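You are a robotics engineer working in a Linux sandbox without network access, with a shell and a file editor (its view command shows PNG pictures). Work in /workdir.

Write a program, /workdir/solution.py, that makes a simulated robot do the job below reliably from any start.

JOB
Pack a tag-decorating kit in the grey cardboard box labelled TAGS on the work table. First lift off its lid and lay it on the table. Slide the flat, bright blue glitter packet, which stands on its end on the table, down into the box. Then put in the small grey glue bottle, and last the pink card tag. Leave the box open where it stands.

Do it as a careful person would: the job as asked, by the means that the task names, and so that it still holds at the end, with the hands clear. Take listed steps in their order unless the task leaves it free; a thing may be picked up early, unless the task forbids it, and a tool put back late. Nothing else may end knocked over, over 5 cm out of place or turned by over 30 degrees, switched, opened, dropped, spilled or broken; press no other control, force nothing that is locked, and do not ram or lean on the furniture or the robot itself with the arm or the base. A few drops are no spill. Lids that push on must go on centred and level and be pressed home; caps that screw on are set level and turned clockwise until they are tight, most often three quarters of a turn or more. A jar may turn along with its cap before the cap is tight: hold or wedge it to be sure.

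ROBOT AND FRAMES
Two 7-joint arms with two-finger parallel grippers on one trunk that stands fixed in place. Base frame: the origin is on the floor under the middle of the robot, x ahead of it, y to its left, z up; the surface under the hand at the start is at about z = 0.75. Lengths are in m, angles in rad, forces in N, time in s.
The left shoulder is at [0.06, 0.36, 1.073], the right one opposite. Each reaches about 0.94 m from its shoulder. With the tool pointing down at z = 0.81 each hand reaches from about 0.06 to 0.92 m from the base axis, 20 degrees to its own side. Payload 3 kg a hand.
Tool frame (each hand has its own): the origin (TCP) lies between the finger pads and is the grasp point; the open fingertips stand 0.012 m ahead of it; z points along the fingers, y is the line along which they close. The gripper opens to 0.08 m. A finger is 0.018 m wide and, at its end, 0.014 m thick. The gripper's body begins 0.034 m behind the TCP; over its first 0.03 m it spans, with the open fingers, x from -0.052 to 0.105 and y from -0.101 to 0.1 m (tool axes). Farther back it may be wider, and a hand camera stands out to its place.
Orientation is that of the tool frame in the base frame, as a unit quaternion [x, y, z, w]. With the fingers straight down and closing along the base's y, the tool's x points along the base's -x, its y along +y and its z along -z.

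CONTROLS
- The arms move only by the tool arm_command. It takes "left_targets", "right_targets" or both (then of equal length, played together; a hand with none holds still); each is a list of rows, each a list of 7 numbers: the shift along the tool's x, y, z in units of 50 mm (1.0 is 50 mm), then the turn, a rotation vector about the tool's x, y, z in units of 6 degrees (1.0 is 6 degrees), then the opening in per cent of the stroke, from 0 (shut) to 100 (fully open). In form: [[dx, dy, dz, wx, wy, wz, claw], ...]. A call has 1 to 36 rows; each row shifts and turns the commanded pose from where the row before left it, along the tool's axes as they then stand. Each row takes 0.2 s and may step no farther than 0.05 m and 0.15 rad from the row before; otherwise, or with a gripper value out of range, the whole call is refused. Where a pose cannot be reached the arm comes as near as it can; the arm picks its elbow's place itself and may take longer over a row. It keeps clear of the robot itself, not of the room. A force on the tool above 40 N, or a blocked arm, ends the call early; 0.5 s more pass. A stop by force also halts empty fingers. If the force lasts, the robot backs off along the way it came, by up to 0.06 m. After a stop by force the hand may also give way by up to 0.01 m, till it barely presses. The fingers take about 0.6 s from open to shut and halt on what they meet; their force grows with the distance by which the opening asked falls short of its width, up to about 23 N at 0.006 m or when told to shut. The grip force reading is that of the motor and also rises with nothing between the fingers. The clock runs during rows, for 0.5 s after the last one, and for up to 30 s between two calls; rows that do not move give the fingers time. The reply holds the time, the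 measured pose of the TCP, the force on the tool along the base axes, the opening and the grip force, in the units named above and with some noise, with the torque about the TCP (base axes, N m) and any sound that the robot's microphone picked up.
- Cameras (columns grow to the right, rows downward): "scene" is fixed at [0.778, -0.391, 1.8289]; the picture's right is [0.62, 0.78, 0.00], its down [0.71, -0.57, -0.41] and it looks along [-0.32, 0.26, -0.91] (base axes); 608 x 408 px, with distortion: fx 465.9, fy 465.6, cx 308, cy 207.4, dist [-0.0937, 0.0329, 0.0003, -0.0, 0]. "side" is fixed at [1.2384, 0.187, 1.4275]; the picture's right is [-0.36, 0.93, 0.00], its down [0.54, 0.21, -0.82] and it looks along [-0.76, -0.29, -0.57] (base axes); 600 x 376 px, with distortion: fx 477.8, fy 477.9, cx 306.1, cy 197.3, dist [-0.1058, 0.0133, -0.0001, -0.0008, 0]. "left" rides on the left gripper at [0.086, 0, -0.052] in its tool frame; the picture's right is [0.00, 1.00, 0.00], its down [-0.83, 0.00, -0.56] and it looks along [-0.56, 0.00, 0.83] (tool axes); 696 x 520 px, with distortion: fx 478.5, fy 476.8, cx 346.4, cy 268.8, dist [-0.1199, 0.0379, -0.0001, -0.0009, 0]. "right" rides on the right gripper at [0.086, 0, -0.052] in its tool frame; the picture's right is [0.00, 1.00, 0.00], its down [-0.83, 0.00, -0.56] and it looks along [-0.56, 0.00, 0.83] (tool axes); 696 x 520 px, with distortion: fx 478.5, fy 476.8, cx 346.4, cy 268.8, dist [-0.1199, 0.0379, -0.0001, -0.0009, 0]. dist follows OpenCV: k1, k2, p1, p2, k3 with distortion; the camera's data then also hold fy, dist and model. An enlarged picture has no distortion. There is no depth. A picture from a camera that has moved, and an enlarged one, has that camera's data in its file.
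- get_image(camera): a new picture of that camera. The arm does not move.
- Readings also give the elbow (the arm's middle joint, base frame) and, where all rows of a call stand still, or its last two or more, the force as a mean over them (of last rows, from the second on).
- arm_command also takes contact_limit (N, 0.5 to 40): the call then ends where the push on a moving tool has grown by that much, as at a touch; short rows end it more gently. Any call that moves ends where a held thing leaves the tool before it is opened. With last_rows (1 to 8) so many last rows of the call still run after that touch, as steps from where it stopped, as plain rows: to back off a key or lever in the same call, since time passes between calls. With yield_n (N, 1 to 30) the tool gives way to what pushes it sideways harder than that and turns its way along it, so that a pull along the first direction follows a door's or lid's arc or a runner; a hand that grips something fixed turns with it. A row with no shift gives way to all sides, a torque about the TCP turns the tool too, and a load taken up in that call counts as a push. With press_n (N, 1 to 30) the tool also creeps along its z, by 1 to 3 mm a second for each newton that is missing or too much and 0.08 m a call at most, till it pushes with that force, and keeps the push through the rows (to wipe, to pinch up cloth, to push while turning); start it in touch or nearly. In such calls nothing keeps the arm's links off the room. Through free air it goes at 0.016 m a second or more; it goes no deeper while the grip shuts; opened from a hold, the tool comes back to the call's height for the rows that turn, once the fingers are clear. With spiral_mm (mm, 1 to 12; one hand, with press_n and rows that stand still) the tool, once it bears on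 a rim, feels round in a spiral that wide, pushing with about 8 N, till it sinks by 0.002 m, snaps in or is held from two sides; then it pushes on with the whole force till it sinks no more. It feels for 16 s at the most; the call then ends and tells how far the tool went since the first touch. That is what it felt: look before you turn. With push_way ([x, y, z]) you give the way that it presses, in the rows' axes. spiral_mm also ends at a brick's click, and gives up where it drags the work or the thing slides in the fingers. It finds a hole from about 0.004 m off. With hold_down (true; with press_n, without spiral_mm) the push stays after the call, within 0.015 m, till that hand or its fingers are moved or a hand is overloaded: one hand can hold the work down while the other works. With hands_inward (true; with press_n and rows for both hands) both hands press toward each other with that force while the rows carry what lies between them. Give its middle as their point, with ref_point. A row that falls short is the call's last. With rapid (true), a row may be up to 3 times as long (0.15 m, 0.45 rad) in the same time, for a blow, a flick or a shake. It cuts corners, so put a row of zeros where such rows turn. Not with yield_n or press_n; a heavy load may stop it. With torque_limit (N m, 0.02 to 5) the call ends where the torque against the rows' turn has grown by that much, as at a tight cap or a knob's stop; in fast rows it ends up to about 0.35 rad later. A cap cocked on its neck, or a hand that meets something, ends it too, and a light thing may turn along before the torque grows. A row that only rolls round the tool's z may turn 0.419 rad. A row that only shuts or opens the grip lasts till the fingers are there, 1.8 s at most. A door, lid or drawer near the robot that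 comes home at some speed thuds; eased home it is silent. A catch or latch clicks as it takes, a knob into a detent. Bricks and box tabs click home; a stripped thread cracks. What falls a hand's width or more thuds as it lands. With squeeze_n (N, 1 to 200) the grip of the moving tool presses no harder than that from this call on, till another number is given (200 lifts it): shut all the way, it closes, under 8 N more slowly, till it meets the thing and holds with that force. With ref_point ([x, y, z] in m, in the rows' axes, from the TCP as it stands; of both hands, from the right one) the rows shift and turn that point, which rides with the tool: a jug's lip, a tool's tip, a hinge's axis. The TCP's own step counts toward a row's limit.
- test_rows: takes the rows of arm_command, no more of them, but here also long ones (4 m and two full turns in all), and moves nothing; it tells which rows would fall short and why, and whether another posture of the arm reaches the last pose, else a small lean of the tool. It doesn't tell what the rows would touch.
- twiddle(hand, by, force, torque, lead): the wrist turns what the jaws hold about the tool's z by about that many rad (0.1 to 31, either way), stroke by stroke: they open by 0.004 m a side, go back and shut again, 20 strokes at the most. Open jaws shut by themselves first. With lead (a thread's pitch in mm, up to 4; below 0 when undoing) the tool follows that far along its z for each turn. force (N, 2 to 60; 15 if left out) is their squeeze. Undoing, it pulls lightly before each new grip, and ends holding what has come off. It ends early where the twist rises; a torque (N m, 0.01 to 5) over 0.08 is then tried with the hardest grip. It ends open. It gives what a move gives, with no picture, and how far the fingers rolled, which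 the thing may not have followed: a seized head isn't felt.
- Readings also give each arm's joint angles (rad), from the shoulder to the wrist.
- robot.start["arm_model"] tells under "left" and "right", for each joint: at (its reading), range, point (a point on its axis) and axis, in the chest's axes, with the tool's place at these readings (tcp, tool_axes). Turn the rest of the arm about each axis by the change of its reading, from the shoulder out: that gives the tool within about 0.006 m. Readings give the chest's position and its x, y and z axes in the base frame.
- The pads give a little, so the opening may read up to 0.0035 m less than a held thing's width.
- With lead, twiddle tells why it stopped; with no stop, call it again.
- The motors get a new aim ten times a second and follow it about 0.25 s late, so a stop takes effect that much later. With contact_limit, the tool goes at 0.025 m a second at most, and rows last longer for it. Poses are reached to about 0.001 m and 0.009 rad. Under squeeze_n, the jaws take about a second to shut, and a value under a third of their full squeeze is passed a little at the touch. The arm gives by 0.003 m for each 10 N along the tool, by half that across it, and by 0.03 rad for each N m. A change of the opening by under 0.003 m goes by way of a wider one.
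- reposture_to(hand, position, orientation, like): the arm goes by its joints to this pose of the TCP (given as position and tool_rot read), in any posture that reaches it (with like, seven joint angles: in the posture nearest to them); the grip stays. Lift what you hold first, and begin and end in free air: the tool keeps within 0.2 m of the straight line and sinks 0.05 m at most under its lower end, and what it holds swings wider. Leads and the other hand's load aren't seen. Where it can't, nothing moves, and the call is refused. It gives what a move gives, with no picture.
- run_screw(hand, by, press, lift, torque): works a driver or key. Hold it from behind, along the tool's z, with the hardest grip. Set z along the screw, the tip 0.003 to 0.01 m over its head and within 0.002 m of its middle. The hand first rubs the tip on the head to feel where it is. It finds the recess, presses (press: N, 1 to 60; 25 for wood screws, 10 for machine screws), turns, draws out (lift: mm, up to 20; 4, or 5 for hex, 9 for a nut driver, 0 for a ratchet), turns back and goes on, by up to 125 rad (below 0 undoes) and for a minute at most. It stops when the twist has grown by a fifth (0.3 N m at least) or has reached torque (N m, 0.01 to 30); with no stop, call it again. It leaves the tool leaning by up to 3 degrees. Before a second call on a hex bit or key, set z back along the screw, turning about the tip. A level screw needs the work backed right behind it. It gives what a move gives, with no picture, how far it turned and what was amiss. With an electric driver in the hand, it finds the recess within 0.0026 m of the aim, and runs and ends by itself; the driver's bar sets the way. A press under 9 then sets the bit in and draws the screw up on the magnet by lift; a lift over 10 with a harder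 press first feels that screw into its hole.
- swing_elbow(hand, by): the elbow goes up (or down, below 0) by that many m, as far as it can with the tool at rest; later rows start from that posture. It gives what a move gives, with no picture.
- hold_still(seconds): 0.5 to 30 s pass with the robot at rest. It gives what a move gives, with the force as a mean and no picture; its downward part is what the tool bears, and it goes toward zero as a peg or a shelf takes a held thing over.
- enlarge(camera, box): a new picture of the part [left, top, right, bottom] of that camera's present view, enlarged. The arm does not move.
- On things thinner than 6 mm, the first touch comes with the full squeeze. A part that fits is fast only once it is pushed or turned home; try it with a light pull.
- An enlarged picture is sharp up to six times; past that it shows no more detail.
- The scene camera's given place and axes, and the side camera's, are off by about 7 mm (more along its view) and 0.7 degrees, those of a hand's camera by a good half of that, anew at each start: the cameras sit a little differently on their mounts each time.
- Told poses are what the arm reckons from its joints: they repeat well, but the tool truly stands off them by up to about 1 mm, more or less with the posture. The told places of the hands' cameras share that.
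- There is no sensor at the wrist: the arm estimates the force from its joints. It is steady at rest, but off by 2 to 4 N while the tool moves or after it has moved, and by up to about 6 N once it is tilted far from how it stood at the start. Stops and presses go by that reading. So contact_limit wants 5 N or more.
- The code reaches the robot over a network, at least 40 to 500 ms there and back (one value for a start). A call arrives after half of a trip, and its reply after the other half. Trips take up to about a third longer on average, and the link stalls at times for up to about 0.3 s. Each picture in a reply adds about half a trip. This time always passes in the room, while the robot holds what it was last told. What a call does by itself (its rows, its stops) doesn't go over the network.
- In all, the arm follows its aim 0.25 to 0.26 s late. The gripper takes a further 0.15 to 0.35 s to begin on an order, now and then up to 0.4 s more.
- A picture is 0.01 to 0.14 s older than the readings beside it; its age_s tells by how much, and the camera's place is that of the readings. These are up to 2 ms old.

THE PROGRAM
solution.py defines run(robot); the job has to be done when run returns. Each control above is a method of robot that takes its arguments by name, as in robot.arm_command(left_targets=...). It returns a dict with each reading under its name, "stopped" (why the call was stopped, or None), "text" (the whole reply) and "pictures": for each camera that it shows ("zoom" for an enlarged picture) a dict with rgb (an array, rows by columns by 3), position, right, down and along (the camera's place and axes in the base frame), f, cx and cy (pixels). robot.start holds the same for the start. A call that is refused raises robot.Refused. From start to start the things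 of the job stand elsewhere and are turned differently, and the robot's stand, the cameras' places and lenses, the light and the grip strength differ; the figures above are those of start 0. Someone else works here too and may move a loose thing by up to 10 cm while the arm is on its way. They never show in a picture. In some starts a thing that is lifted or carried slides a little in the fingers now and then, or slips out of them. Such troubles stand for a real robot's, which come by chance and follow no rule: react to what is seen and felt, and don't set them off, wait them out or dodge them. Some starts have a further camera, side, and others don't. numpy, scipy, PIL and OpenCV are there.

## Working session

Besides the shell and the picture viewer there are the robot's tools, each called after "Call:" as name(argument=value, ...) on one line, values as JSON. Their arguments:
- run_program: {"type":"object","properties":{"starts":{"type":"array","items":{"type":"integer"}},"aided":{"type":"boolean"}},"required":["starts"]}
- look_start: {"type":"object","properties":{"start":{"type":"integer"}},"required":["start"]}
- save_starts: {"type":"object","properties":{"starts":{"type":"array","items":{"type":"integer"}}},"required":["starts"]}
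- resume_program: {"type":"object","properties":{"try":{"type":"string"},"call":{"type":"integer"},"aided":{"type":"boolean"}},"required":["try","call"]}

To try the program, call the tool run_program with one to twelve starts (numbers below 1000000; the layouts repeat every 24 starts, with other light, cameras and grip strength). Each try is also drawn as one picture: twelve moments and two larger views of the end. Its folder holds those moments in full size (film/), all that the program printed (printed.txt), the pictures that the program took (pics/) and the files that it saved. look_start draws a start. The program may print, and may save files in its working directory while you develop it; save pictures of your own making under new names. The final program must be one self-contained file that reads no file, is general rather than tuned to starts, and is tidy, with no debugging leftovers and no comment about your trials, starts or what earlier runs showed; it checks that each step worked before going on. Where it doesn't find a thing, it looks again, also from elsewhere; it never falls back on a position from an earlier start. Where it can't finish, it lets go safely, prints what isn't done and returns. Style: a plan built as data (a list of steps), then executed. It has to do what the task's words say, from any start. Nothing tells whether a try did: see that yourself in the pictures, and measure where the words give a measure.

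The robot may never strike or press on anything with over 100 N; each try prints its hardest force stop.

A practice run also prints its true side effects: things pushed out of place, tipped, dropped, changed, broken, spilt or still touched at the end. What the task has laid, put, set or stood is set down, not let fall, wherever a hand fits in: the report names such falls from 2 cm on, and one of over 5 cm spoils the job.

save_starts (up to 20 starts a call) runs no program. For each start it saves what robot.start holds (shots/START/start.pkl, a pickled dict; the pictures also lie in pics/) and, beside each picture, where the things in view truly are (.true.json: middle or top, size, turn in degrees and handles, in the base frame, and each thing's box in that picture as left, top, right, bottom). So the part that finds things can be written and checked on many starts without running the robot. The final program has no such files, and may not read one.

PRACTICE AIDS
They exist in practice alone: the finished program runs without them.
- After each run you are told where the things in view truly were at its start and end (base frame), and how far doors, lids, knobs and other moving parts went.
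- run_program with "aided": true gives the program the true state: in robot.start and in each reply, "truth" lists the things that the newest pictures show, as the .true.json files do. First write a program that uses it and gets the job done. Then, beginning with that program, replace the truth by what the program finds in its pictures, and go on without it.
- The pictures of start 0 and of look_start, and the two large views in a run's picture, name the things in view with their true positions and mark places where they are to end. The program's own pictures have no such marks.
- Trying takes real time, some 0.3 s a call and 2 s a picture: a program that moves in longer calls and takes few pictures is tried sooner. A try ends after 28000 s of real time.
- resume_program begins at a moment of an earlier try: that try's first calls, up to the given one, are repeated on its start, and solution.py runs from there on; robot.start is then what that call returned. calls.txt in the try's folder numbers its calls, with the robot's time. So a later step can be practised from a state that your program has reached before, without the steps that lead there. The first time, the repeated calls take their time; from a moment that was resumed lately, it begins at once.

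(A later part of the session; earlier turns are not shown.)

View /workdir/pics/a.png

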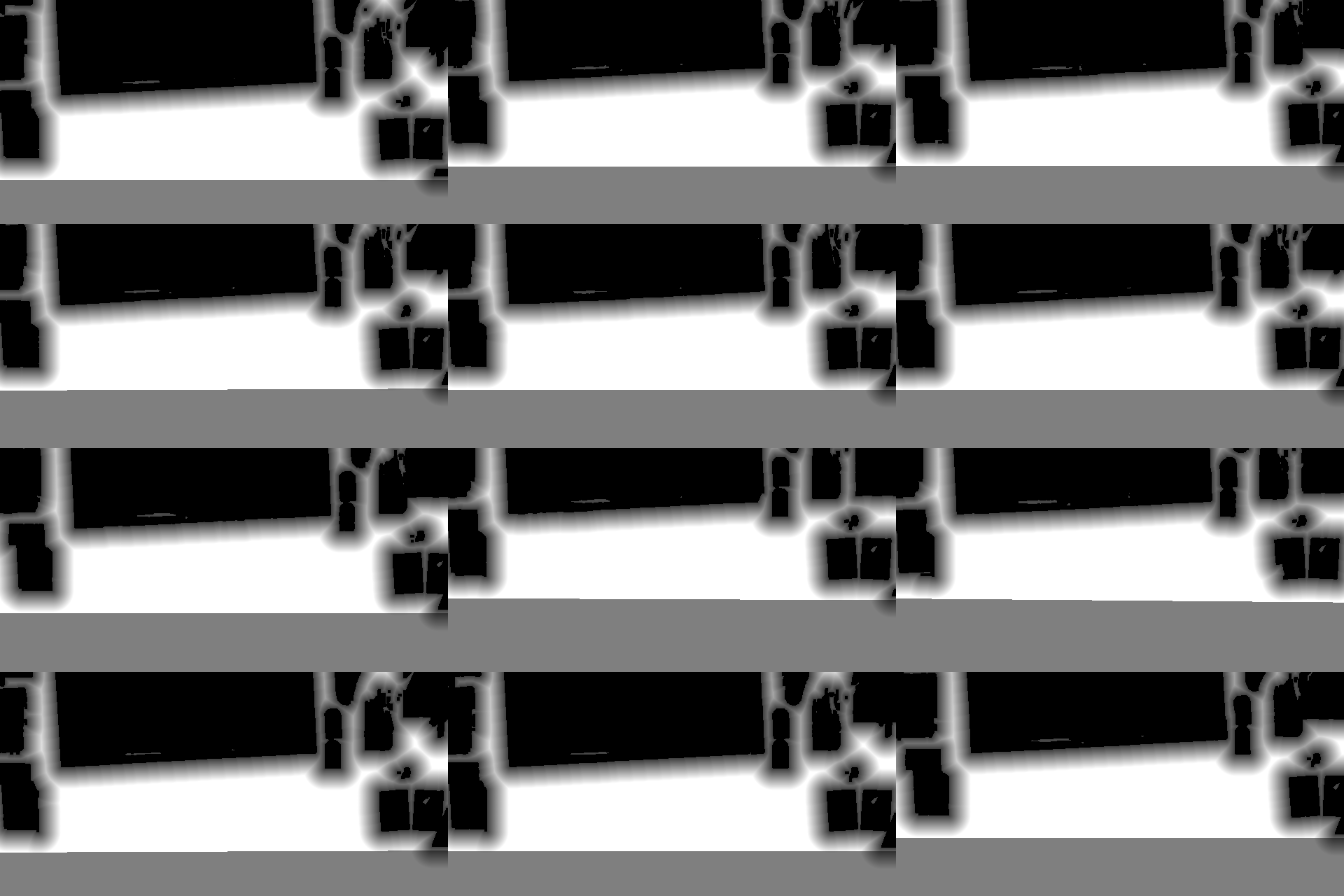

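```bash
cd /workdir && wc -l src/*.py dev/hook.py dev/sol.py && cat build.sh && cat src/a_vision.py
```

```text
   402 src/a_vision.py
   181 src/b_arms.py
   170 src/c_scene.py
   775 src/d_steps.py
    92 dev/hook.py
  1528 dev/sol.py
  3148 total
#!/bin/bash
cd /workdir; cat src/a_vision.py src/b_arms.py src/c_scene.py src/d_steps.py > dev/sol.py
if [ "$1" = final ]; then cp dev/sol.py solution.py; else cat dev/sol.py dev/hook.py $1 > solution.py; fi
python3 -m py_compile solution.py; wc -l dev/sol.py
"""Pack a tag-decorating kit: lid off, then glitter packet, glue bottle and card tag into the box."""
import copy
import functools
import itertools
from dataclasses import dataclass
from typing import Callable

import cv2
import numpy as np
from scipy.ndimage import distance_transform_edt, map_coordinates, uniform_filter1d
from scipy.optimize import least_squares
from scipy.spatial.transform import Rotation

TABLE = 0.75
UP = np.array([0.0, 0.0, 1.0])
HANDS = ("left", "right")
DEG = np.pi / 180


class Trouble(Exception):
    """Something did not go as planned; the step may be tried again."""


# ---------------------------------------------------------------- geometry

def vec(*values):
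    return np.array(values, float)


def heading(angle):
    return vec(np.cos(angle), np.sin(angle), 0)


def wrap(angle, period=2 * np.pi):
    return (angle + period / 2) % period - period / 2


def ramp(value, zero, one):
    return np.clip((value - zero) / (one - zero), 0, 1)


def frame(position=(0, 0, 0), turn=(0, 0, 0)):
    """A rigid transform from a position and a rotation vector or matrix."""
    result = np.eye(4)
    result[:3, :3] = turn if np.ndim(turn) == 2 else cv2.Rodrigues(np.array(turn, float))[0]
    result[:3, 3] = position
    return result


def inverse(pose):
    return frame(-pose[:3, :3].T @ pose[:3, 3], pose[:3, :3].T)


def apply(pose, points):
    return np.asarray(points) @ pose[:3, :3].T + pose[:3, 3]


def shifted(pose, shift):
    return frame(shift) @ pose


def place(pose):
    return pose[:3, 3].copy()


def bearing(direction):
    return np.arctan2(direction[1], direction[0])


def apart(a, b):
    return np.linalg.norm(a[:3, 3] - b[:3, 3])


def angle_between(a, b):
    return np.arccos(np.clip((np.sum(a[:3, :3] * b[:3, :3]) - 1) / 2, -1, 1))


def about(point, turn):
    """The transform that turns by a rotation vector about a point."""
    return frame(point, turn) @ frame(-np.asarray(point))


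def tightness(gap, least, ample):
    """A cost: none for an ample gap, one for the least gap that will do, endless below that."""
    return np.inf if gap < least else ramp(gap, ample, least)


# ---------------------------------------------------------------- the things

def cuboid(half, middle=(0, 0, 0)):
    return np.array(list(itertools.product((-1, 1), repeat=3))) * half + middle


def shell(half, middle=(0, 0, 0), pitch=0.008):
    """Points all over the surface of a cuboid."""
    grid = np.array(list(itertools.product(*[np.linspace(-1, 1, int(2 * h / pitch) + 2) for h in half])))
    return grid[abs(grid).max(1) == 1] * half + middle


def rounded(half, radius):
    ways = np.array([w for w in itertools.product((0, 1), repeat=3) if any(w)], float)
    corner = np.array(half) - radius + radius * ways / np.linalg.norm(ways, axis=1)[:, None]
    return (cuboid(1.0)[:, None] * corner).reshape(-1, 3)


def lathe(*rings):
    angles = np.linspace(0, 2 * np.pi, 24, endpoint=False)
    return np.array([radius * heading(a) + height * UP for radius, height in rings for a in angles])


def turns(count, span, tip=(0, 0, 0)):
    return [frame(turn=UP * span * k / count) @ frame(turn=tip) for k in range(count)]


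@dataclass(frozen=True, eq=False)
class Shape:
    """A thing as convex parts about its middle, with its colour and the ways it can rest."""
    name: str
    colour: str
    half: np.ndarray
    parts: list
    rests: list

    def resting(self, spot, rest):
        height = np.abs(rest[2, :3]) @ self.half
        return frame([spot[0], spot[1], TABLE + height], rest[:3, :3])

    def corners(self, pose):
        return apply(pose, np.vstack(self.parts))

    def distance(self, pose, points):
        """How far each point is from the thing's bounding box."""
        return np.linalg.norm(np.maximum(abs(apply(inverse(pose), points)) - self.half, 0), axis=-1)


def make_shapes():
    box, lid = vec(0.0755, 0.041, 0.07), vec(0.08, 0.0455, 0.011)
    packet, bottle, tag = vec(0.0355, 0.02, 0.0555), vec(0.014, 0.014, 0.0425), vec(0.028, 0.0004, 0.05)
    card = [[side * x, y, z] for x, z in ((0.028, -0.05), (0.028, 0.036), (0.015, 0.05))
            for side in (-1, 1) for y in (-tag[1], tag[1])]
    on_side, on_edge = (np.pi / 2, 0, 0), (0, np.pi / 2, 0)
    return (
        Shape("shut box", "grey", vec(*lid[:2], box[2]), [cuboid(box), cuboid(lid, LID_SEAT)], turns(12, np.pi)),
        Shape("box", "grey", box, [cuboid(box)], turns(12, np.pi)),
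        Shape("lid", "grey", lid, [cuboid(lid)], turns(12, np.pi)),
        Shape("glitter packet", "blue", packet, [rounded(packet, 0.0025)],
              turns(12, np.pi) + turns(12, np.pi, on_side) + turns(12, np.pi, on_edge)),
        Shape("glue bottle", "olive", bottle,
              [lathe((0.012, -0.0425), (0.014, -0.039), (0.014, 0.0075), (0.007, 0.022)),
               lathe((0.008, 0.0255), (0.008, 0.0425))],
              turns(1, 0) + turns(24, 2 * np.pi, on_side)),
        Shape("card tag", "pink", tag, [np.array(card)], turns(24, 2 * np.pi, on_side)),
    )


LID_SEAT = vec(0, 0, 0.062)
SHUT_BOX, BOX, LID, PACKET, BOTTLE, TAG = make_shapes()


# ---------------------------------------------------------------- pictures

def off_wood(red, blue):
    """How far a hue lies off the table's wood: above zero toward pink, below toward green and grey."""
    return red + 0.4 * blue - 0.125


COLOURS = {
    "wood": lambda red, blue, light: ramp(abs(off_wood(red, blue)), 0.13, 0.09) * ramp(blue, -0.03, -0.08),
    "blue": lambda red, blue, light: ramp(blue - red, 0.4, 0.55) * ramp(blue, 0.1, 0.16),
    "grey": lambda red, blue, light: (ramp(blue - red - 0.2 * ramp(light, 4.0, 5.0), -0.08, 0.02)
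                                      * ramp(blue - red, 0.55, 0.42) * ramp(blue, -0.1, -0.03)),
    "olive": lambda red, blue, light: (ramp(off_wood(red, blue), -0.07, -0.13) * ramp(blue, -0.02, -0.07)
                                       * ramp(red, -0.26, -0.18)),
    "pale": lambda red, blue, light: ramp(blue - red, 0.2, 0.12) * ramp(light, 3.6, 4.0),
    "pink": lambda red, blue, light: (ramp(off_wood(red, blue), 0.02, 0.08) * ramp(abs(blue), 0.17, 0.11)
                                      * ramp(red, 0.54, 0.46)),
}


class Camera:
    """What is learnt about a hand's camera: how it sits off its told place, and its colour cast."""

    def __init__(self):
        self.mount = np.zeros(6)
        self.cast = 0.0


class View:
    """One picture of a hand's camera, with the parts of it that are hidden by something nearer."""

    def __init__(self, picture, camera):
        self.camera = camera
        axes = np.column_stack([picture[key] for key in ("right", "down", "along")])
        self.told = frame(picture["position"], Rotation.from_matrix(axes).as_matrix())
        self.focus = vec(picture["f"], picture.get("fy", picture["f"]))
        self.middle = vec(picture["cx"], picture["cy"])
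        self.lens = np.array(picture.get("dist", np.zeros(5)), float)
        self.rgb = cv2.GaussianBlur(np.asarray(picture["rgb"], np.float32), (0, 0), 0.8)
        self.open = np.ones(self.rgb.shape[:2], np.float32)
        self.maps = {}

    @property
    def eye(self):
        return self.told @ frame(self.camera.mount[:3], self.camera.mount[3:])

    def rays(self, points):
        local = apply(inverse(self.eye), points)
        return np.clip(local[..., :2] / np.maximum(local[..., 2:], 0.005), -8, 8)

    def project(self, points):
        ray = self.rays(points)
        k1, k2, p1, p2, k3 = self.lens
        square = (ray ** 2).sum(-1, keepdims=True)
        skew = 2 * ray * (ray @ vec(p2, p1))[..., None] + square * vec(p2, p1)
        bent = ray * (1 + square * (k1 + square * (k2 + square * k3))) + skew
        return np.clip(self.middle + self.focus * bent, -9000, 9000)

    def ground(self, pixel, height):
        """The point at this height that a pixel looks at."""
        bent = (np.array(pixel, float) - self.middle) / self.focus
        ray = cv2.undistortPoints(bent.reshape(1, 1, 2), np.eye(3), self.lens).ravel()
        way = self.eye[:3, :3] @ vec(*ray, 1)
        return place(self.eye) + way * (height - self.eye[2, 3]) / min(way[2], -0.05)

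    def hues(self):
        logs = np.log(cv2.GaussianBlur(self.rgb, (0, 0), 0.9) + 4)
        red, blue = logs[..., 0] - logs[..., 1], logs[..., 2] - logs[..., 1]
        return red - self.camera.cast, blue + 0.7 * self.camera.cast, logs.mean(2)

    def colour(self, name):
        if name not in self.maps:
            self.maps[name] = COLOURS[name](*self.hues()).astype(np.float32)
        return self.maps[name]

    def cover(self, points):
        """The mask of a convex body."""
        ring = points[cv2.convexHull(self.rays(points).astype(np.float32), returnPoints=False).ravel()]
        line = np.linspace(ring, np.roll(ring, -1, 0), 8, axis=1).reshape(-1, 3)
        return cv2.fillPoly(np.zeros_like(self.open), [self.project(line).round().astype(np.int32)], 1) > 0

    def without(self, bodies):
        """The same view with these convex bodies masked out."""
        view = copy.copy(self)
        view.open = self.open.copy()
        for body in bodies:
            view.open[self.cover(body)] = 0
        return view


def sample(image, pixels):
    pixels = pixels.astype(np.float32)
    return cv2.remap(image, pixels[..., 0], pixels[..., 1], cv2.INTER_LINEAR)


def outline(view, shape, pose, count=140):
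    """Points of the shape's silhouette (in its own frame) and their outward normals in the picture."""
    rings = []
    for part in shape.parts:
        rays = view.rays(apply(pose, part)).astype(np.float32)
        order = cv2.convexHull(rays, returnPoints=False).ravel()
        order = np.append(order, order[0])
        along = np.append(0, np.cumsum(np.linalg.norm(np.diff(rays[order], axis=0), axis=1)))
        rings.append((part[order], rays[order], along))
    step = sum(along[-1] for _, _, along in rings) / count + 1e-9
    points, ahead = [], []
    for index, (corners, _, along) in enumerate(rings):
        at = np.arange(step / 2, along[-1], step)
        here, there = (np.column_stack([np.interp(s, along, c) for c in corners.T]) for s in (at, at + step / 20))
        keep = np.ones(len(at), bool)
        for _, rays, _ in rings[:index] + rings[index + 1:]:
            side, to = np.diff(rays, axis=0), view.rays(apply(pose, here))[:, None] - rays[:-1]
            keep &= (side[:, 0] * to[..., 1] - side[:, 1] * to[..., 0] < 0).any(1)
        points.append(here[keep])
        ahead.append(there[keep])
    points, ahead = np.vstack(points), np.vstack(ahead)
    pixels = view.project(apply(pose, points))
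    tangent = view.project(apply(pose, ahead)) - pixels
    normals = tangent[:, ::-1] * (1, -1) / (np.linalg.norm(tangent, axis=1)[:, None] + 1e-9)
    return points, pixels, normals


def edges(view, shape, pose, reach):
    """For each silhouette point, the edge nearby with the shape's colour on its inner side only."""
    points, pixels, normals = outline(view, shape, pose)
    if not len(points):
        return points, pixels, normals, np.zeros(0, bool), np.zeros(0, bool)
    steps = np.arange(-reach - 5, reach + 5.1, 0.5)
    line = pixels[:, None] + steps[:, None] * normals[:, None]
    rgb = sample(view.rgb, line)
    slope = np.roll(rgb, -1, 1) - np.roll(rgb, 1, 1)
    slope = np.linalg.norm(slope - 0.6 * slope.mean(2, keepdims=True), axis=2)
    own = sample(view.colour(shape.colour), line)
    if shape.colour == "blue":  # its glossy sides turn grey at a grazing view
        own = np.minimum(own + 0.5 * sample(view.colour("grey"), line), 1)
    own = uniform_filter1d(own, 5, axis=1)
    free = uniform_filter1d(sample(view.open, line), 15, axis=1) > 0.99
    gate = (np.roll(own, 6, 1) - np.roll(own, -6, 1)) * free * (abs(steps) <= reach)
    before, after = np.roll(slope, 1, 1), np.roll(slope, -1, 1)
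    score = np.sqrt(slope) * gate * (slope >= before) * (slope > after) / (1 + (steps / reach) ** 2)
    best = (np.arange(len(points)), score.argmax(1))
    fine = 0.25 * (after - before)[best] / np.maximum((2 * slope - before - after)[best], 1e-6)
    found = (score[best] > 0) & (gate[best] > 0.25)
    marks = pixels + normals * (steps[best[1]] + np.clip(fine, -0.25, 0.25))[:, None]
    return points, marks, normals, found, free[:, len(steps) // 2]


ON_TABLE = vec(0.05, 0.05, 1e-5, 1e-5, 1e-5, 0.5)
MOUNT_ERROR = vec(0.004, 0.004, 0.006, 0.007, 0.007, 0.007)


@dataclass(eq=False)
class Sighting:
    pose: np.ndarray
    match: float
    seen: float

    @property
    def good(self):
        return self.match > 0.62 and self.seen > 0.35

    @property
    def merit(self):
        return self.match * min(self.seen + 0.2, 1)


def fit(views, shape, pose, play=ON_TABLE, pivot=None, camera=None, reaches=(12, 8, 5, 3, 3)):
    """Lay the shape's silhouette on the edges in the views.

    play is how far the pose may shift and turn in the pivot's frame. With a camera, its mount is fitted too.
    """
    pivot = frame(place(pose)) if pivot is None else pivot
    local = inverse(pivot) @ pose
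    scale = play if camera is None else np.append(play, MOUNT_ERROR)
    state = np.zeros(6) if camera is None else np.append(np.zeros(6), camera.mount / MOUNT_ERROR)

    def settle(state):
        change = state * scale
        if camera is not None:
            camera.mount = change[6:]
        return pivot @ frame(change[:3], change[3:6]) @ local

    def misses(state, marks):
        pose = settle(state)
        return [((view.project(apply(pose, points)) - pixels) * normals).sum(1)
                for view, (points, pixels, normals, _, _) in zip(views, marks)]

    def cost(state, marks, soft):
        gaps = np.concatenate([gap[mark[3]] for gap, mark in zip(misses(state, marks), marks)])
        return np.append(0.5 * gaps / (1 + (gaps / soft) ** 2) ** 0.35, state)

    for reach in reaches:
        marks = [edges(view, shape, settle(state), reach) for view in views]
        state = least_squares(cost, state, args=(marks, reach / 3), x_scale="jac", max_nfev=8).x
    hit = np.concatenate([mark[3] & (abs(gap) < 2) for gap, mark in zip(misses(state, marks), marks)])
    free = np.concatenate([mark[4] for mark in marks])
    return Sighting(settle(state), (hit & free).sum() / max(free.sum(), 1), free.sum() / max(len(free), 1))


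def slide(view, shape, pose, field):
    """Move a resting pose to where its outline best encloses the colour; gives a score and that pose."""
    _, pixels, normals = outline(view, shape, pose, 60)
    if len(pixels) < 10:
        return -1, pose
    middle = view.project(place(pose))
    size = np.median(np.linalg.norm(pixels - middle, axis=1))
    shifts = np.stack(np.meshgrid(*[np.linspace(-0.6, 0.6, 17) * size] * 2), -1).reshape(-1, 1, 2)
    margin = normals * max(3, 0.08 * size)
    inner, outer, core = (sample(field, shifts + p).mean(1) for p in
                          (pixels - margin, pixels + margin, (pixels + middle) / 2))
    score = inner - outer + 0.5 * core
    return score.max(), frame(view.ground(middle + shifts[score.argmax(), 0], pose[2, 3]), pose[:3, :3])


def search(view, shape):
    """Sightings of the shape resting on the table anywhere in the view, the best first."""
    colour = view.colour(shape.colour)
    field = cv2.GaussianBlur((colour - 0.5) * view.open, (0, 0), 1.5)
    mask = cv2.morphologyEx(np.uint8(field > 0.05), cv2.MORPH_OPEN, np.ones((5, 5), np.uint8))
    _, _, stats, middles = cv2.connectedComponentsWithStats(mask)
    face = 4 * np.prod(np.sort(shape.half)[1:])
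    guesses = []
    for area, pixel in zip(stats[1:, cv2.CC_STAT_AREA], middles[1:]):
        spot = view.ground(pixel, TABLE + shape.half[2])
        share = area * (np.linalg.norm(spot - place(view.eye)) / view.focus[0]) ** 2 / face
        if 0.12 < share < 6:
            for rest in shape.rests:
                pose = shape.resting(spot, rest)
                guesses.append(slide(view, shape, frame(view.ground(pixel, pose[2, 3]), pose[:3, :3]), field))
    guesses = sorted(guesses, key=lambda guess: -guess[0])[:6]
    sightings = [fit([view], shape, slide(view, shape, pose, field)[1]) for score, pose in guesses if score > 0.25]
    return sorted(sightings, key=lambda sighting: -sighting.merit)


def learn_cast(camera, views):
    """Set the camera's colour cast so that the table's wood has its usual hue."""
    for _ in range(2):
        red, blue, _ = (np.concatenate([h[::4, ::4].ravel() for h in hue]) for hue in zip(*(v.hues() for v in views)))
        brown = (blue < -0.2) & (blue > -0.55) & (abs(off_wood(red, blue)) < 0.2)
        if brown.any():
            camera.cast += float(np.median(off_wood(red, blue)[brown])) / 0.72
    for view in views:
        view.maps.clear()
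```

```bash
cd /workdir && cat src/b_arms.py
```

```text
# ---------------------------------------------------------------- the hands

SIDE = {"left": 1, "right": -1}
OTHER = {"left": "right", "right": "left"}
SHOULDER = {hand: vec(0.06, 0.36 * side, 1.073) for hand, side in SIDE.items()}
WRIST, FINGERTIP = vec(0, 0, -0.207), 0.012
CAMERA_AT, CAMERA_WAY = vec(0.086, 0, -0.052), vec(-0.56, 0, 0.83)
STROKE = 0.08
TRAVEL = TABLE + 0.28  # a held thing passes over the box at this height of the tool
GUARDED = TABLE + 0.17  # below this height a hand comes down ready to stop at a touch

PALM = np.vstack([shell((0.032, 0.101, 0.033), (0, 0, -0.067)), shell((0.01, 0.02, 0.02), (-0.042, 0, -0.054))])
HAND_BODY = np.vstack([PALM, shell((0.02, 0.02, 0.02), CAMERA_AT),
                       shell((0.05, 0.05, 0.07), (0, 0, -0.17), pitch=0.02)])


def fingers(opening, margin=0.0):
    """Points on each of the two fingers, in the tool frame."""
    finger = np.array([(x, opening / 2 + y, z)
                       for z in np.linspace(FINGERTIP + margin, -0.036, 7)
                       for x in np.linspace(-1, 1, 3) * (0.0105 + margin)
                       for y in np.linspace(-margin, np.interp(z, (-0.02, FINGERTIP), (0.027, 0.015)) + margin, 3)])
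    return [finger * (1, side, 1) for side in (-1, 1)]


@functools.lru_cache(maxsize=None)
def hand_points(opening):
    return np.vstack([HAND_BODY, *fingers(opening)])


def tool(position, yaw, pitch=0.0, roll=0.0):
    """A tool pose; with all angles zero the fingers point down and the camera is on the robot's side."""
    return frame(position, Rotation.from_euler("ZYX", [yaw, np.pi + pitch, roll]).as_matrix())


def easy_yaw(hand, pose):
    """The yaw at which the last joint of the wrist is in the middle of its range."""
    return bearing(apply(pose, WRIST) - SHOULDER[hand]) - SIDE[hand] * 45 * DEG


def stance(hand, pose):
    """The pose as position, yaw, pitch and roll, with the yaw that the wrist would take."""
    easy = easy_yaw(hand, pose)
    return vec(*place(pose), easy + wrap(bearing(-pose[:3, 0]) - easy),
               np.arcsin(np.clip(pose[2, 0], -1, 1)), np.arctan2(-pose[2, 1], -pose[2, 2]))


def spare_reach(hand, pose):
    arm = SHOULDER[hand] - apply(pose, WRIST)
    along = arm @ pose[:3, 2]
    return 0.719 - np.hypot(along, np.linalg.norm(arm - along * pose[:3, 2]) - 0.088)


def strain(hand, pose):
    """A cost that grows as the arm nears the end of its reach or of its wrist's range."""
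    twist = abs(stance(hand, pose)[3] - easy_yaw(hand, pose))
    return tightness(spare_reach(hand, pose), 0.014, 0.07) + tightness(164 * DEG - twist, 18 * DEG, 90 * DEG)


def overhead(hand, pose):
    """The pose raised to the height of travel, and drawn in if that is out of reach."""
    pose = shifted(pose, UP * max(TRAVEL - pose[2, 3], 0))
    inward = heading(bearing(SHOULDER[hand] - place(pose)))
    for _ in range(30):
        if spare_reach(hand, pose) < 0.01:
            pose = shifted(pose, 0.005 * inward)
    return pose


def parked(hand):
    return tool((0.5, 0.6 * SIDE[hand], TABLE + 0.42), 0)


class Arms:
    """Drives both arms by poses in the base frame."""

    def __init__(self, robot):
        self.robot = robot
        self.reading = robot.start
        self.aim = {hand: self.pose(hand) for hand in HANDS}
        self.claw = {hand: STROKE for hand in HANDS}
        self.load = {hand: None for hand in HANDS}

    def pose(self, hand):
        return frame(self.reading[hand + "_position"], Rotation.from_quat(self.reading[hand + "_tool_rot"]).as_matrix())

    def opening(self, hand):
        return self.reading[hand + "_opening"]

    def force(self, hand):
        return np.array(self.reading[hand + "_ft_force"])

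    def rows(self, paths, step, turn):
        """Rows that lead each hand through its list of poses, all hands in time with each other."""
        stances = {hand: np.array([stance(hand, pose) for pose in [self.aim[hand], *path]])
                   for hand, path in paths.items()}
        needs = [np.maximum(np.linalg.norm(legs[:, :3], axis=1) / step, abs(legs[:, 3:]).sum(1) / turn)
                 for legs in (np.diff(line, axis=0) for line in stances.values())]
        counts = np.maximum(np.ceil(np.max(needs, axis=0)), 1).astype(int)
        rows = {}
        for hand, line in stances.items():
            poses = [self.aim[hand]] + [tool(s[:3], *s[3:]) for a, b, count in zip(line, line[1:], counts)
                                        for s in np.linspace(a, b, count + 1)[1:]]
            moves = [inverse(a) @ b for a, b in zip(poses, poses[1:])]
            rows[hand] = [vec(*place(move) / 0.05, *Rotation.from_matrix(move[:3, :3]).as_rotvec() / (6 * DEG),
                              np.clip(100 * self.claw[hand] / STROKE, 0, 100)).tolist() for move in moves]
        return rows

    def can_follow(self, paths):
        rows = self.rows(paths, 0.2, 0.6)
        text = self.robot.test_rows(**{hand + "_targets": rows[hand][:36] for hand in rows})["text"]
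        return "fall short" not in text

    def send(self, paths, step=0.04, turn=0.14, **options):
        """Run the paths; gives the reason if the robot stopped early."""
        rows = self.rows({hand: [*path, path[-1]] for hand, path in paths.items()}, step, turn)
        for first in range(0, len(next(iter(rows.values()))), 36):
            targets = {hand + "_targets": rows[hand][first:first + 36] for hand in rows}
            self.reading = self.robot.arm_command(**targets, **options)
            if self.reading["stopped"]:
                break
        for hand, path in paths.items():
            strayed = apart(self.pose(hand), path[-1]) > 0.012
            lost_aim = self.reading["stopped"] or strayed or "press_n" in options
            self.aim[hand] = self.pose(hand) if lost_aim else path[-1]
        return self.reading["stopped"]

    def move(self, paths, **options):
        """Run the paths through free air."""
        stopped = self.send(paths, **options)
        if stopped:
            raise Trouble(stopped)
        for hand, path in paths.items():
            if apart(self.pose(hand), path[-1]) > 0.012:
                raise Trouble(f"the {hand} hand fell short of its goal")

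    def shift(self, hand, by, **options):
        self.move({hand: [shifted(self.aim[hand], by)]}, **options)

    def feel(self, hand, by, limit=6):
        """Go straight on slowly until something is touched; gives how much of the way was left."""
        goal = shifted(self.aim[hand], by)
        end = place(self.pose(hand)) + by
        self.send({hand: [goal]}, step=0.02, contact_limit=limit)
        return (end - place(self.pose(hand))) @ by / np.linalg.norm(by)

    def trim(self, hand, goal, within=0.0007):
        """Bring the measured pose onto a goal that is close by."""
        for _ in range(3):
            if apart(self.pose(hand), goal) > within or angle_between(self.pose(hand), goal) > 10 * within:
                self.move({hand: [goal @ inverse(self.pose(hand)) @ self.aim[hand]]}, step=0.01, turn=0.06)

    def grip(self, hand, opening, **options):
        self.claw[hand] = opening
        self.send({hand: [self.aim[hand]]}, **options)

    def route(self, hand, goal):
        start = self.aim[hand]
        if apart(start, goal) < 0.015 and angle_between(start, goal) < 10 * DEG:
            return [goal]
        return [overhead(hand, start), overhead(hand, goal), goal]

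    def park(self, *hands):
        for hand in hands:
            if apart(self.aim[hand], parked(hand)) > 0.02:
                self.move({hand: self.route(hand, parked(hand))})

    def travel(self, hand, goal, alone=True):
        """Go up, across and down to the goal, with the other hand out of the way."""
        if alone:
            self.park(OTHER[hand])
        path = self.route(hand, goal)
        pace = dict(step=0.03, turn=0.1) if self.load[hand] else {}
        depth = GUARDED - goal[2, 3]
        if depth > 0 and len(path) > 1:
            self.move({hand: path[:-1] + [shifted(goal, UP * depth)]}, **pace)
            self.move({hand: [goal]}, contact_limit=12)
        else:
            self.move({hand: path}, **pace)
```

```bash
cd /workdir && cat src/c_scene.py
```

```text
# ---------------------------------------------------------------- the table and what stands on it

class Table:
    """The table's near edge, and how much bare wood there is around each place."""
    CELL = 0.0025
    GRID = np.stack(np.broadcast_arrays(np.arange(0.2, 1.0, CELL)[:, None], np.arange(-0.9, 0.7, CELL), TABLE), -1)

    def __init__(self, views, bodies):
        framed, shown, wooden, hue = np.zeros((4, *self.GRID.shape[:2]))
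        for view in views:
            pixels = view.project(self.GRID)
            clear = sample(view.without(bodies).open, pixels) > 0.99
            wood = clear & (sample(view.colour("wood"), pixels) > 0.4)
            framed += sample(view.open, pixels) > 0.99
            shown += clear
            wooden += wood
            hue += wood * sample(off_wood(*view.hues()[:2]).astype(np.float32), pixels)
        self.edge, self.inward = self.find_edge(hue, wooden)
        bare = (framed > 0) & (wooden >= 0.5 * shown)
        clutter = cv2.morphologyEx(np.uint8(~bare & (self.inside(self.GRID) > 0.01)), cv2.MORPH_OPEN, np.ones((4, 4)))
        self.rooms = distance_transform_edt(clutter == 0) * self.CELL

    def lookup(self, image, points, stride=1):
        cells = (np.asarray(points)[..., :2] - self.GRID[0, 0, :2]) / (self.CELL * stride)
        return map_coordinates(image, np.moveaxis(cells, -1, 0), order=1, mode="nearest")

    def find_edge(self, hue, weight):
        """The line across which the mean hue steps from the floor's wood to the table's."""
        depths, across = np.arange(0.22, 0.62, 0.001), np.arange(-0.5, 0.5, 0.005)
        lines = []
        for slant in np.arange(-8, 8.1, 0.25) * DEG:
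            points = depths[:, None, None] * heading(slant) + across[:, None] * heading(slant + np.pi / 2)
            counts = self.lookup(weight, points).sum(1)
            profile = uniform_filter1d(self.lookup(hue, points).sum(1) / (counts + 20), 9)
            rise = (profile[10:] - profile[:-10]) * (np.minimum(counts[10:], counts[:-10]) > 60)
            lines.append((rise.max(), depths[rise.argmax() + 5], slant))
        rise, edge, slant = max(lines)
        if rise < 0.02:
            raise Trouble("the table's edge is not seen")
        return edge, slant

    def spot(self, inside, across):
        return (self.edge + inside) * heading(self.inward) + across * heading(self.inward + np.pi / 2) + TABLE * UP

    def inside(self, points):
        return np.asarray(points) @ heading(self.inward) - self.edge

    def room(self, points):
        return self.lookup(self.rooms, points)


SWEEPS = (  # pairs of tool poses, left and right, from which the whole table is seen
    [(tool((0.47, left, 1.22), 0, 12 * DEG), tool((0.47, right, 1.22), 0, 12 * DEG))
     for left, right in ((0.1, -0.52), (0.42, -0.2))],
    [(tool((0.58, left, 1.15), -80 * DEG, 20 * DEG), tool((0.58, right, 1.15), 80 * DEG, 20 * DEG))
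     for left, right in ((0.0, -0.55), (0.25, -0.3), (0.5, -0.05))],
)
CALIBRATION = ((-85, 0.3, 10), (0, 0.36, 20), (85, 0.3, 10))  # turn, distance and pitch of each look


class Scene:
    """Finds the things with the hands' cameras and remembers where they are."""

    def __init__(self, robot, arms):
        self.robot, self.arms = robot, arms
        self.cameras = {hand: Camera() for hand in HANDS}
        self.poses = {}
        self.views = []
        self.table = None

    def snap(self, hand):
        view = View(self.robot.get_image(camera=hand)["pictures"][hand], self.cameras[hand])
        margin = 0.002 if self.cameras[hand].mount.any() else 0.005
        view = view.without(apply(self.arms.pose(hand), finger) for finger in fingers(self.arms.opening(hand), margin))
        self.views = self.views[-19:] + [view]
        return view

    def obstacles(self, *besides):
        return [(shape, pose) for shape, pose in self.poses.items() if shape not in besides]

    def gap(self, points, *besides):
        """The least distance from the points to the known things other than those named."""
        return min([shape.distance(pose, points).min() for shape, pose in self.obstacles(*besides)], default=1.0)

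    def unblocked(self, view, shape, pose):
        """The view with the things masked that stand in front of this one."""
        def distance(other):
            return np.linalg.norm((place(other) - place(view.eye))[:2])
        flat = pose[2, 3] < TABLE + 0.02
        return view.without(other.corners(at) for other, at in self.obstacles(shape)
                            if at[2, 3] > TABLE + 0.02 and (flat or distance(at) < distance(pose)))

    def follow(self, views, shape, guess=None, near=0.15):
        """Update a thing's pose from views of the place where it was; tells whether it was seen."""
        guess = self.poses[shape] if guess is None else guess
        views = [self.unblocked(view, shape, guess) for view in views]
        best = fit(views, shape, guess)
        if best.match < 0.8 or not best.good:
            found = [fit(views, shape, sighting.pose) for view in views for sighting in search(view, shape)[:3]]
            best = max([best] + [s for s in found if apart(s.pose, guess) < near and s.merit > best.merit + 0.05],
                       key=lambda sighting: sighting.merit)
        if best.good:
            reverse = shape.colour == "grey" and best.pose[:3, 0] @ guess[:3, 0] < 0
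            self.poses[shape] = best.pose @ frame(turn=UP * np.pi * reverse)
        return best.good

    def look(self, hand, spot, turn=0.0, distance=0.28, pitch=20 * DEG):
        """Take a picture of a spot, from as near to the wished direction as the arm allows."""
        for back, share in itertools.product((0, 0.1, 0.2), np.linspace(1, 0, 11)):
            pose = tool((0, 0, 0), bearing(spot - SHOULDER[hand]) + turn * share,
                        pitch * share - (1 - share) * (10 * DEG + back))
            pose = shifted(pose, spot - apply(pose, CAMERA_AT + (distance + back) * CAMERA_WAY))
            if strain(hand, pose) < 1.2 and pose[2, 3] > GUARDED:
                self.arms.travel(hand, pose)
                return self.snap(hand)
        raise Trouble("a place is too far away to look at")

    def nearer_hand(self, spot):
        hand = "left" if spot[1] > 0.05 else "right"
        return OTHER[hand] if self.arms.load[hand] else hand

    def inspect(self, shape, guess):
        """Look at a thing from close by, if need be from a second side."""
        spot = place(guess)
        hand = self.nearer_hand(spot)
        return any(self.follow([self.look(hand, spot, turn * SIDE[hand])], shape, guess) for turn in (0, -80 * DEG))

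    def sweep(self, stations):
        views = []
        for goals in stations:
            self.arms.move({hand: [overhead(hand, self.arms.aim[hand]), goal] for hand, goal in zip(HANDS, goals)})
            views += [self.snap(hand) for hand in HANDS]
        return views

    @staticmethod
    def guesses(views, shape):
        """Different places where the thing may be, the likeliest first."""
        sightings = sorted((s for view in views for s in search(view, shape) if s.match > 0.5 and s.seen > 0.3),
                           key=lambda s: -s.merit - 0.1 * abs(s.pose[2, 2]))
        poses = []
        for sighting in sightings:
            reachable = min(np.linalg.norm(place(sighting.pose) - at) for at in SHOULDER.values()) < 0.88
            if reachable and all(apart(sighting.pose, pose) > 0.05 for pose in poses):
                poses.append(sighting.pose)
        return poses[:3]

    def locate(self, shape, views=()):
        """Find a thing: where it was, where these views suggest, or else anywhere on the table."""
        if shape in self.poses and self.inspect(shape, self.poses[shape]):
            return
        self.poses.pop(shape, None)
        for stations in ([], *SWEEPS):
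            if any(self.inspect(shape, guess) for guess in self.guesses(self.sweep(stations) or views, shape)):
                return
        raise Trouble(f"the {shape.name} is not found")

    def calibrate(self, hand, shape):
        """Learn how the camera sits on the hand by looking at one thing from three sides."""
        camera, views = self.cameras[hand], []
        for turn, distance, pitch in CALIBRATION:
            view = self.look(hand, place(self.poses[shape]), turn * DEG, distance, pitch * DEG)
            self.follow([view], shape)
            views.append(self.unblocked(view, shape, self.poses[shape]))
        sighting = fit(views, shape, self.poses[shape], camera=camera, reaches=(20, 12, 8, 5, 3, 3))
        if sighting.match < 0.75 or np.any(abs(camera.mount) > 4 * MOUNT_ERROR):
            camera.mount = np.zeros(6)
            raise Trouble(f"the looks at the {shape.name} do not agree")
        self.poses[shape] = sighting.pose
```

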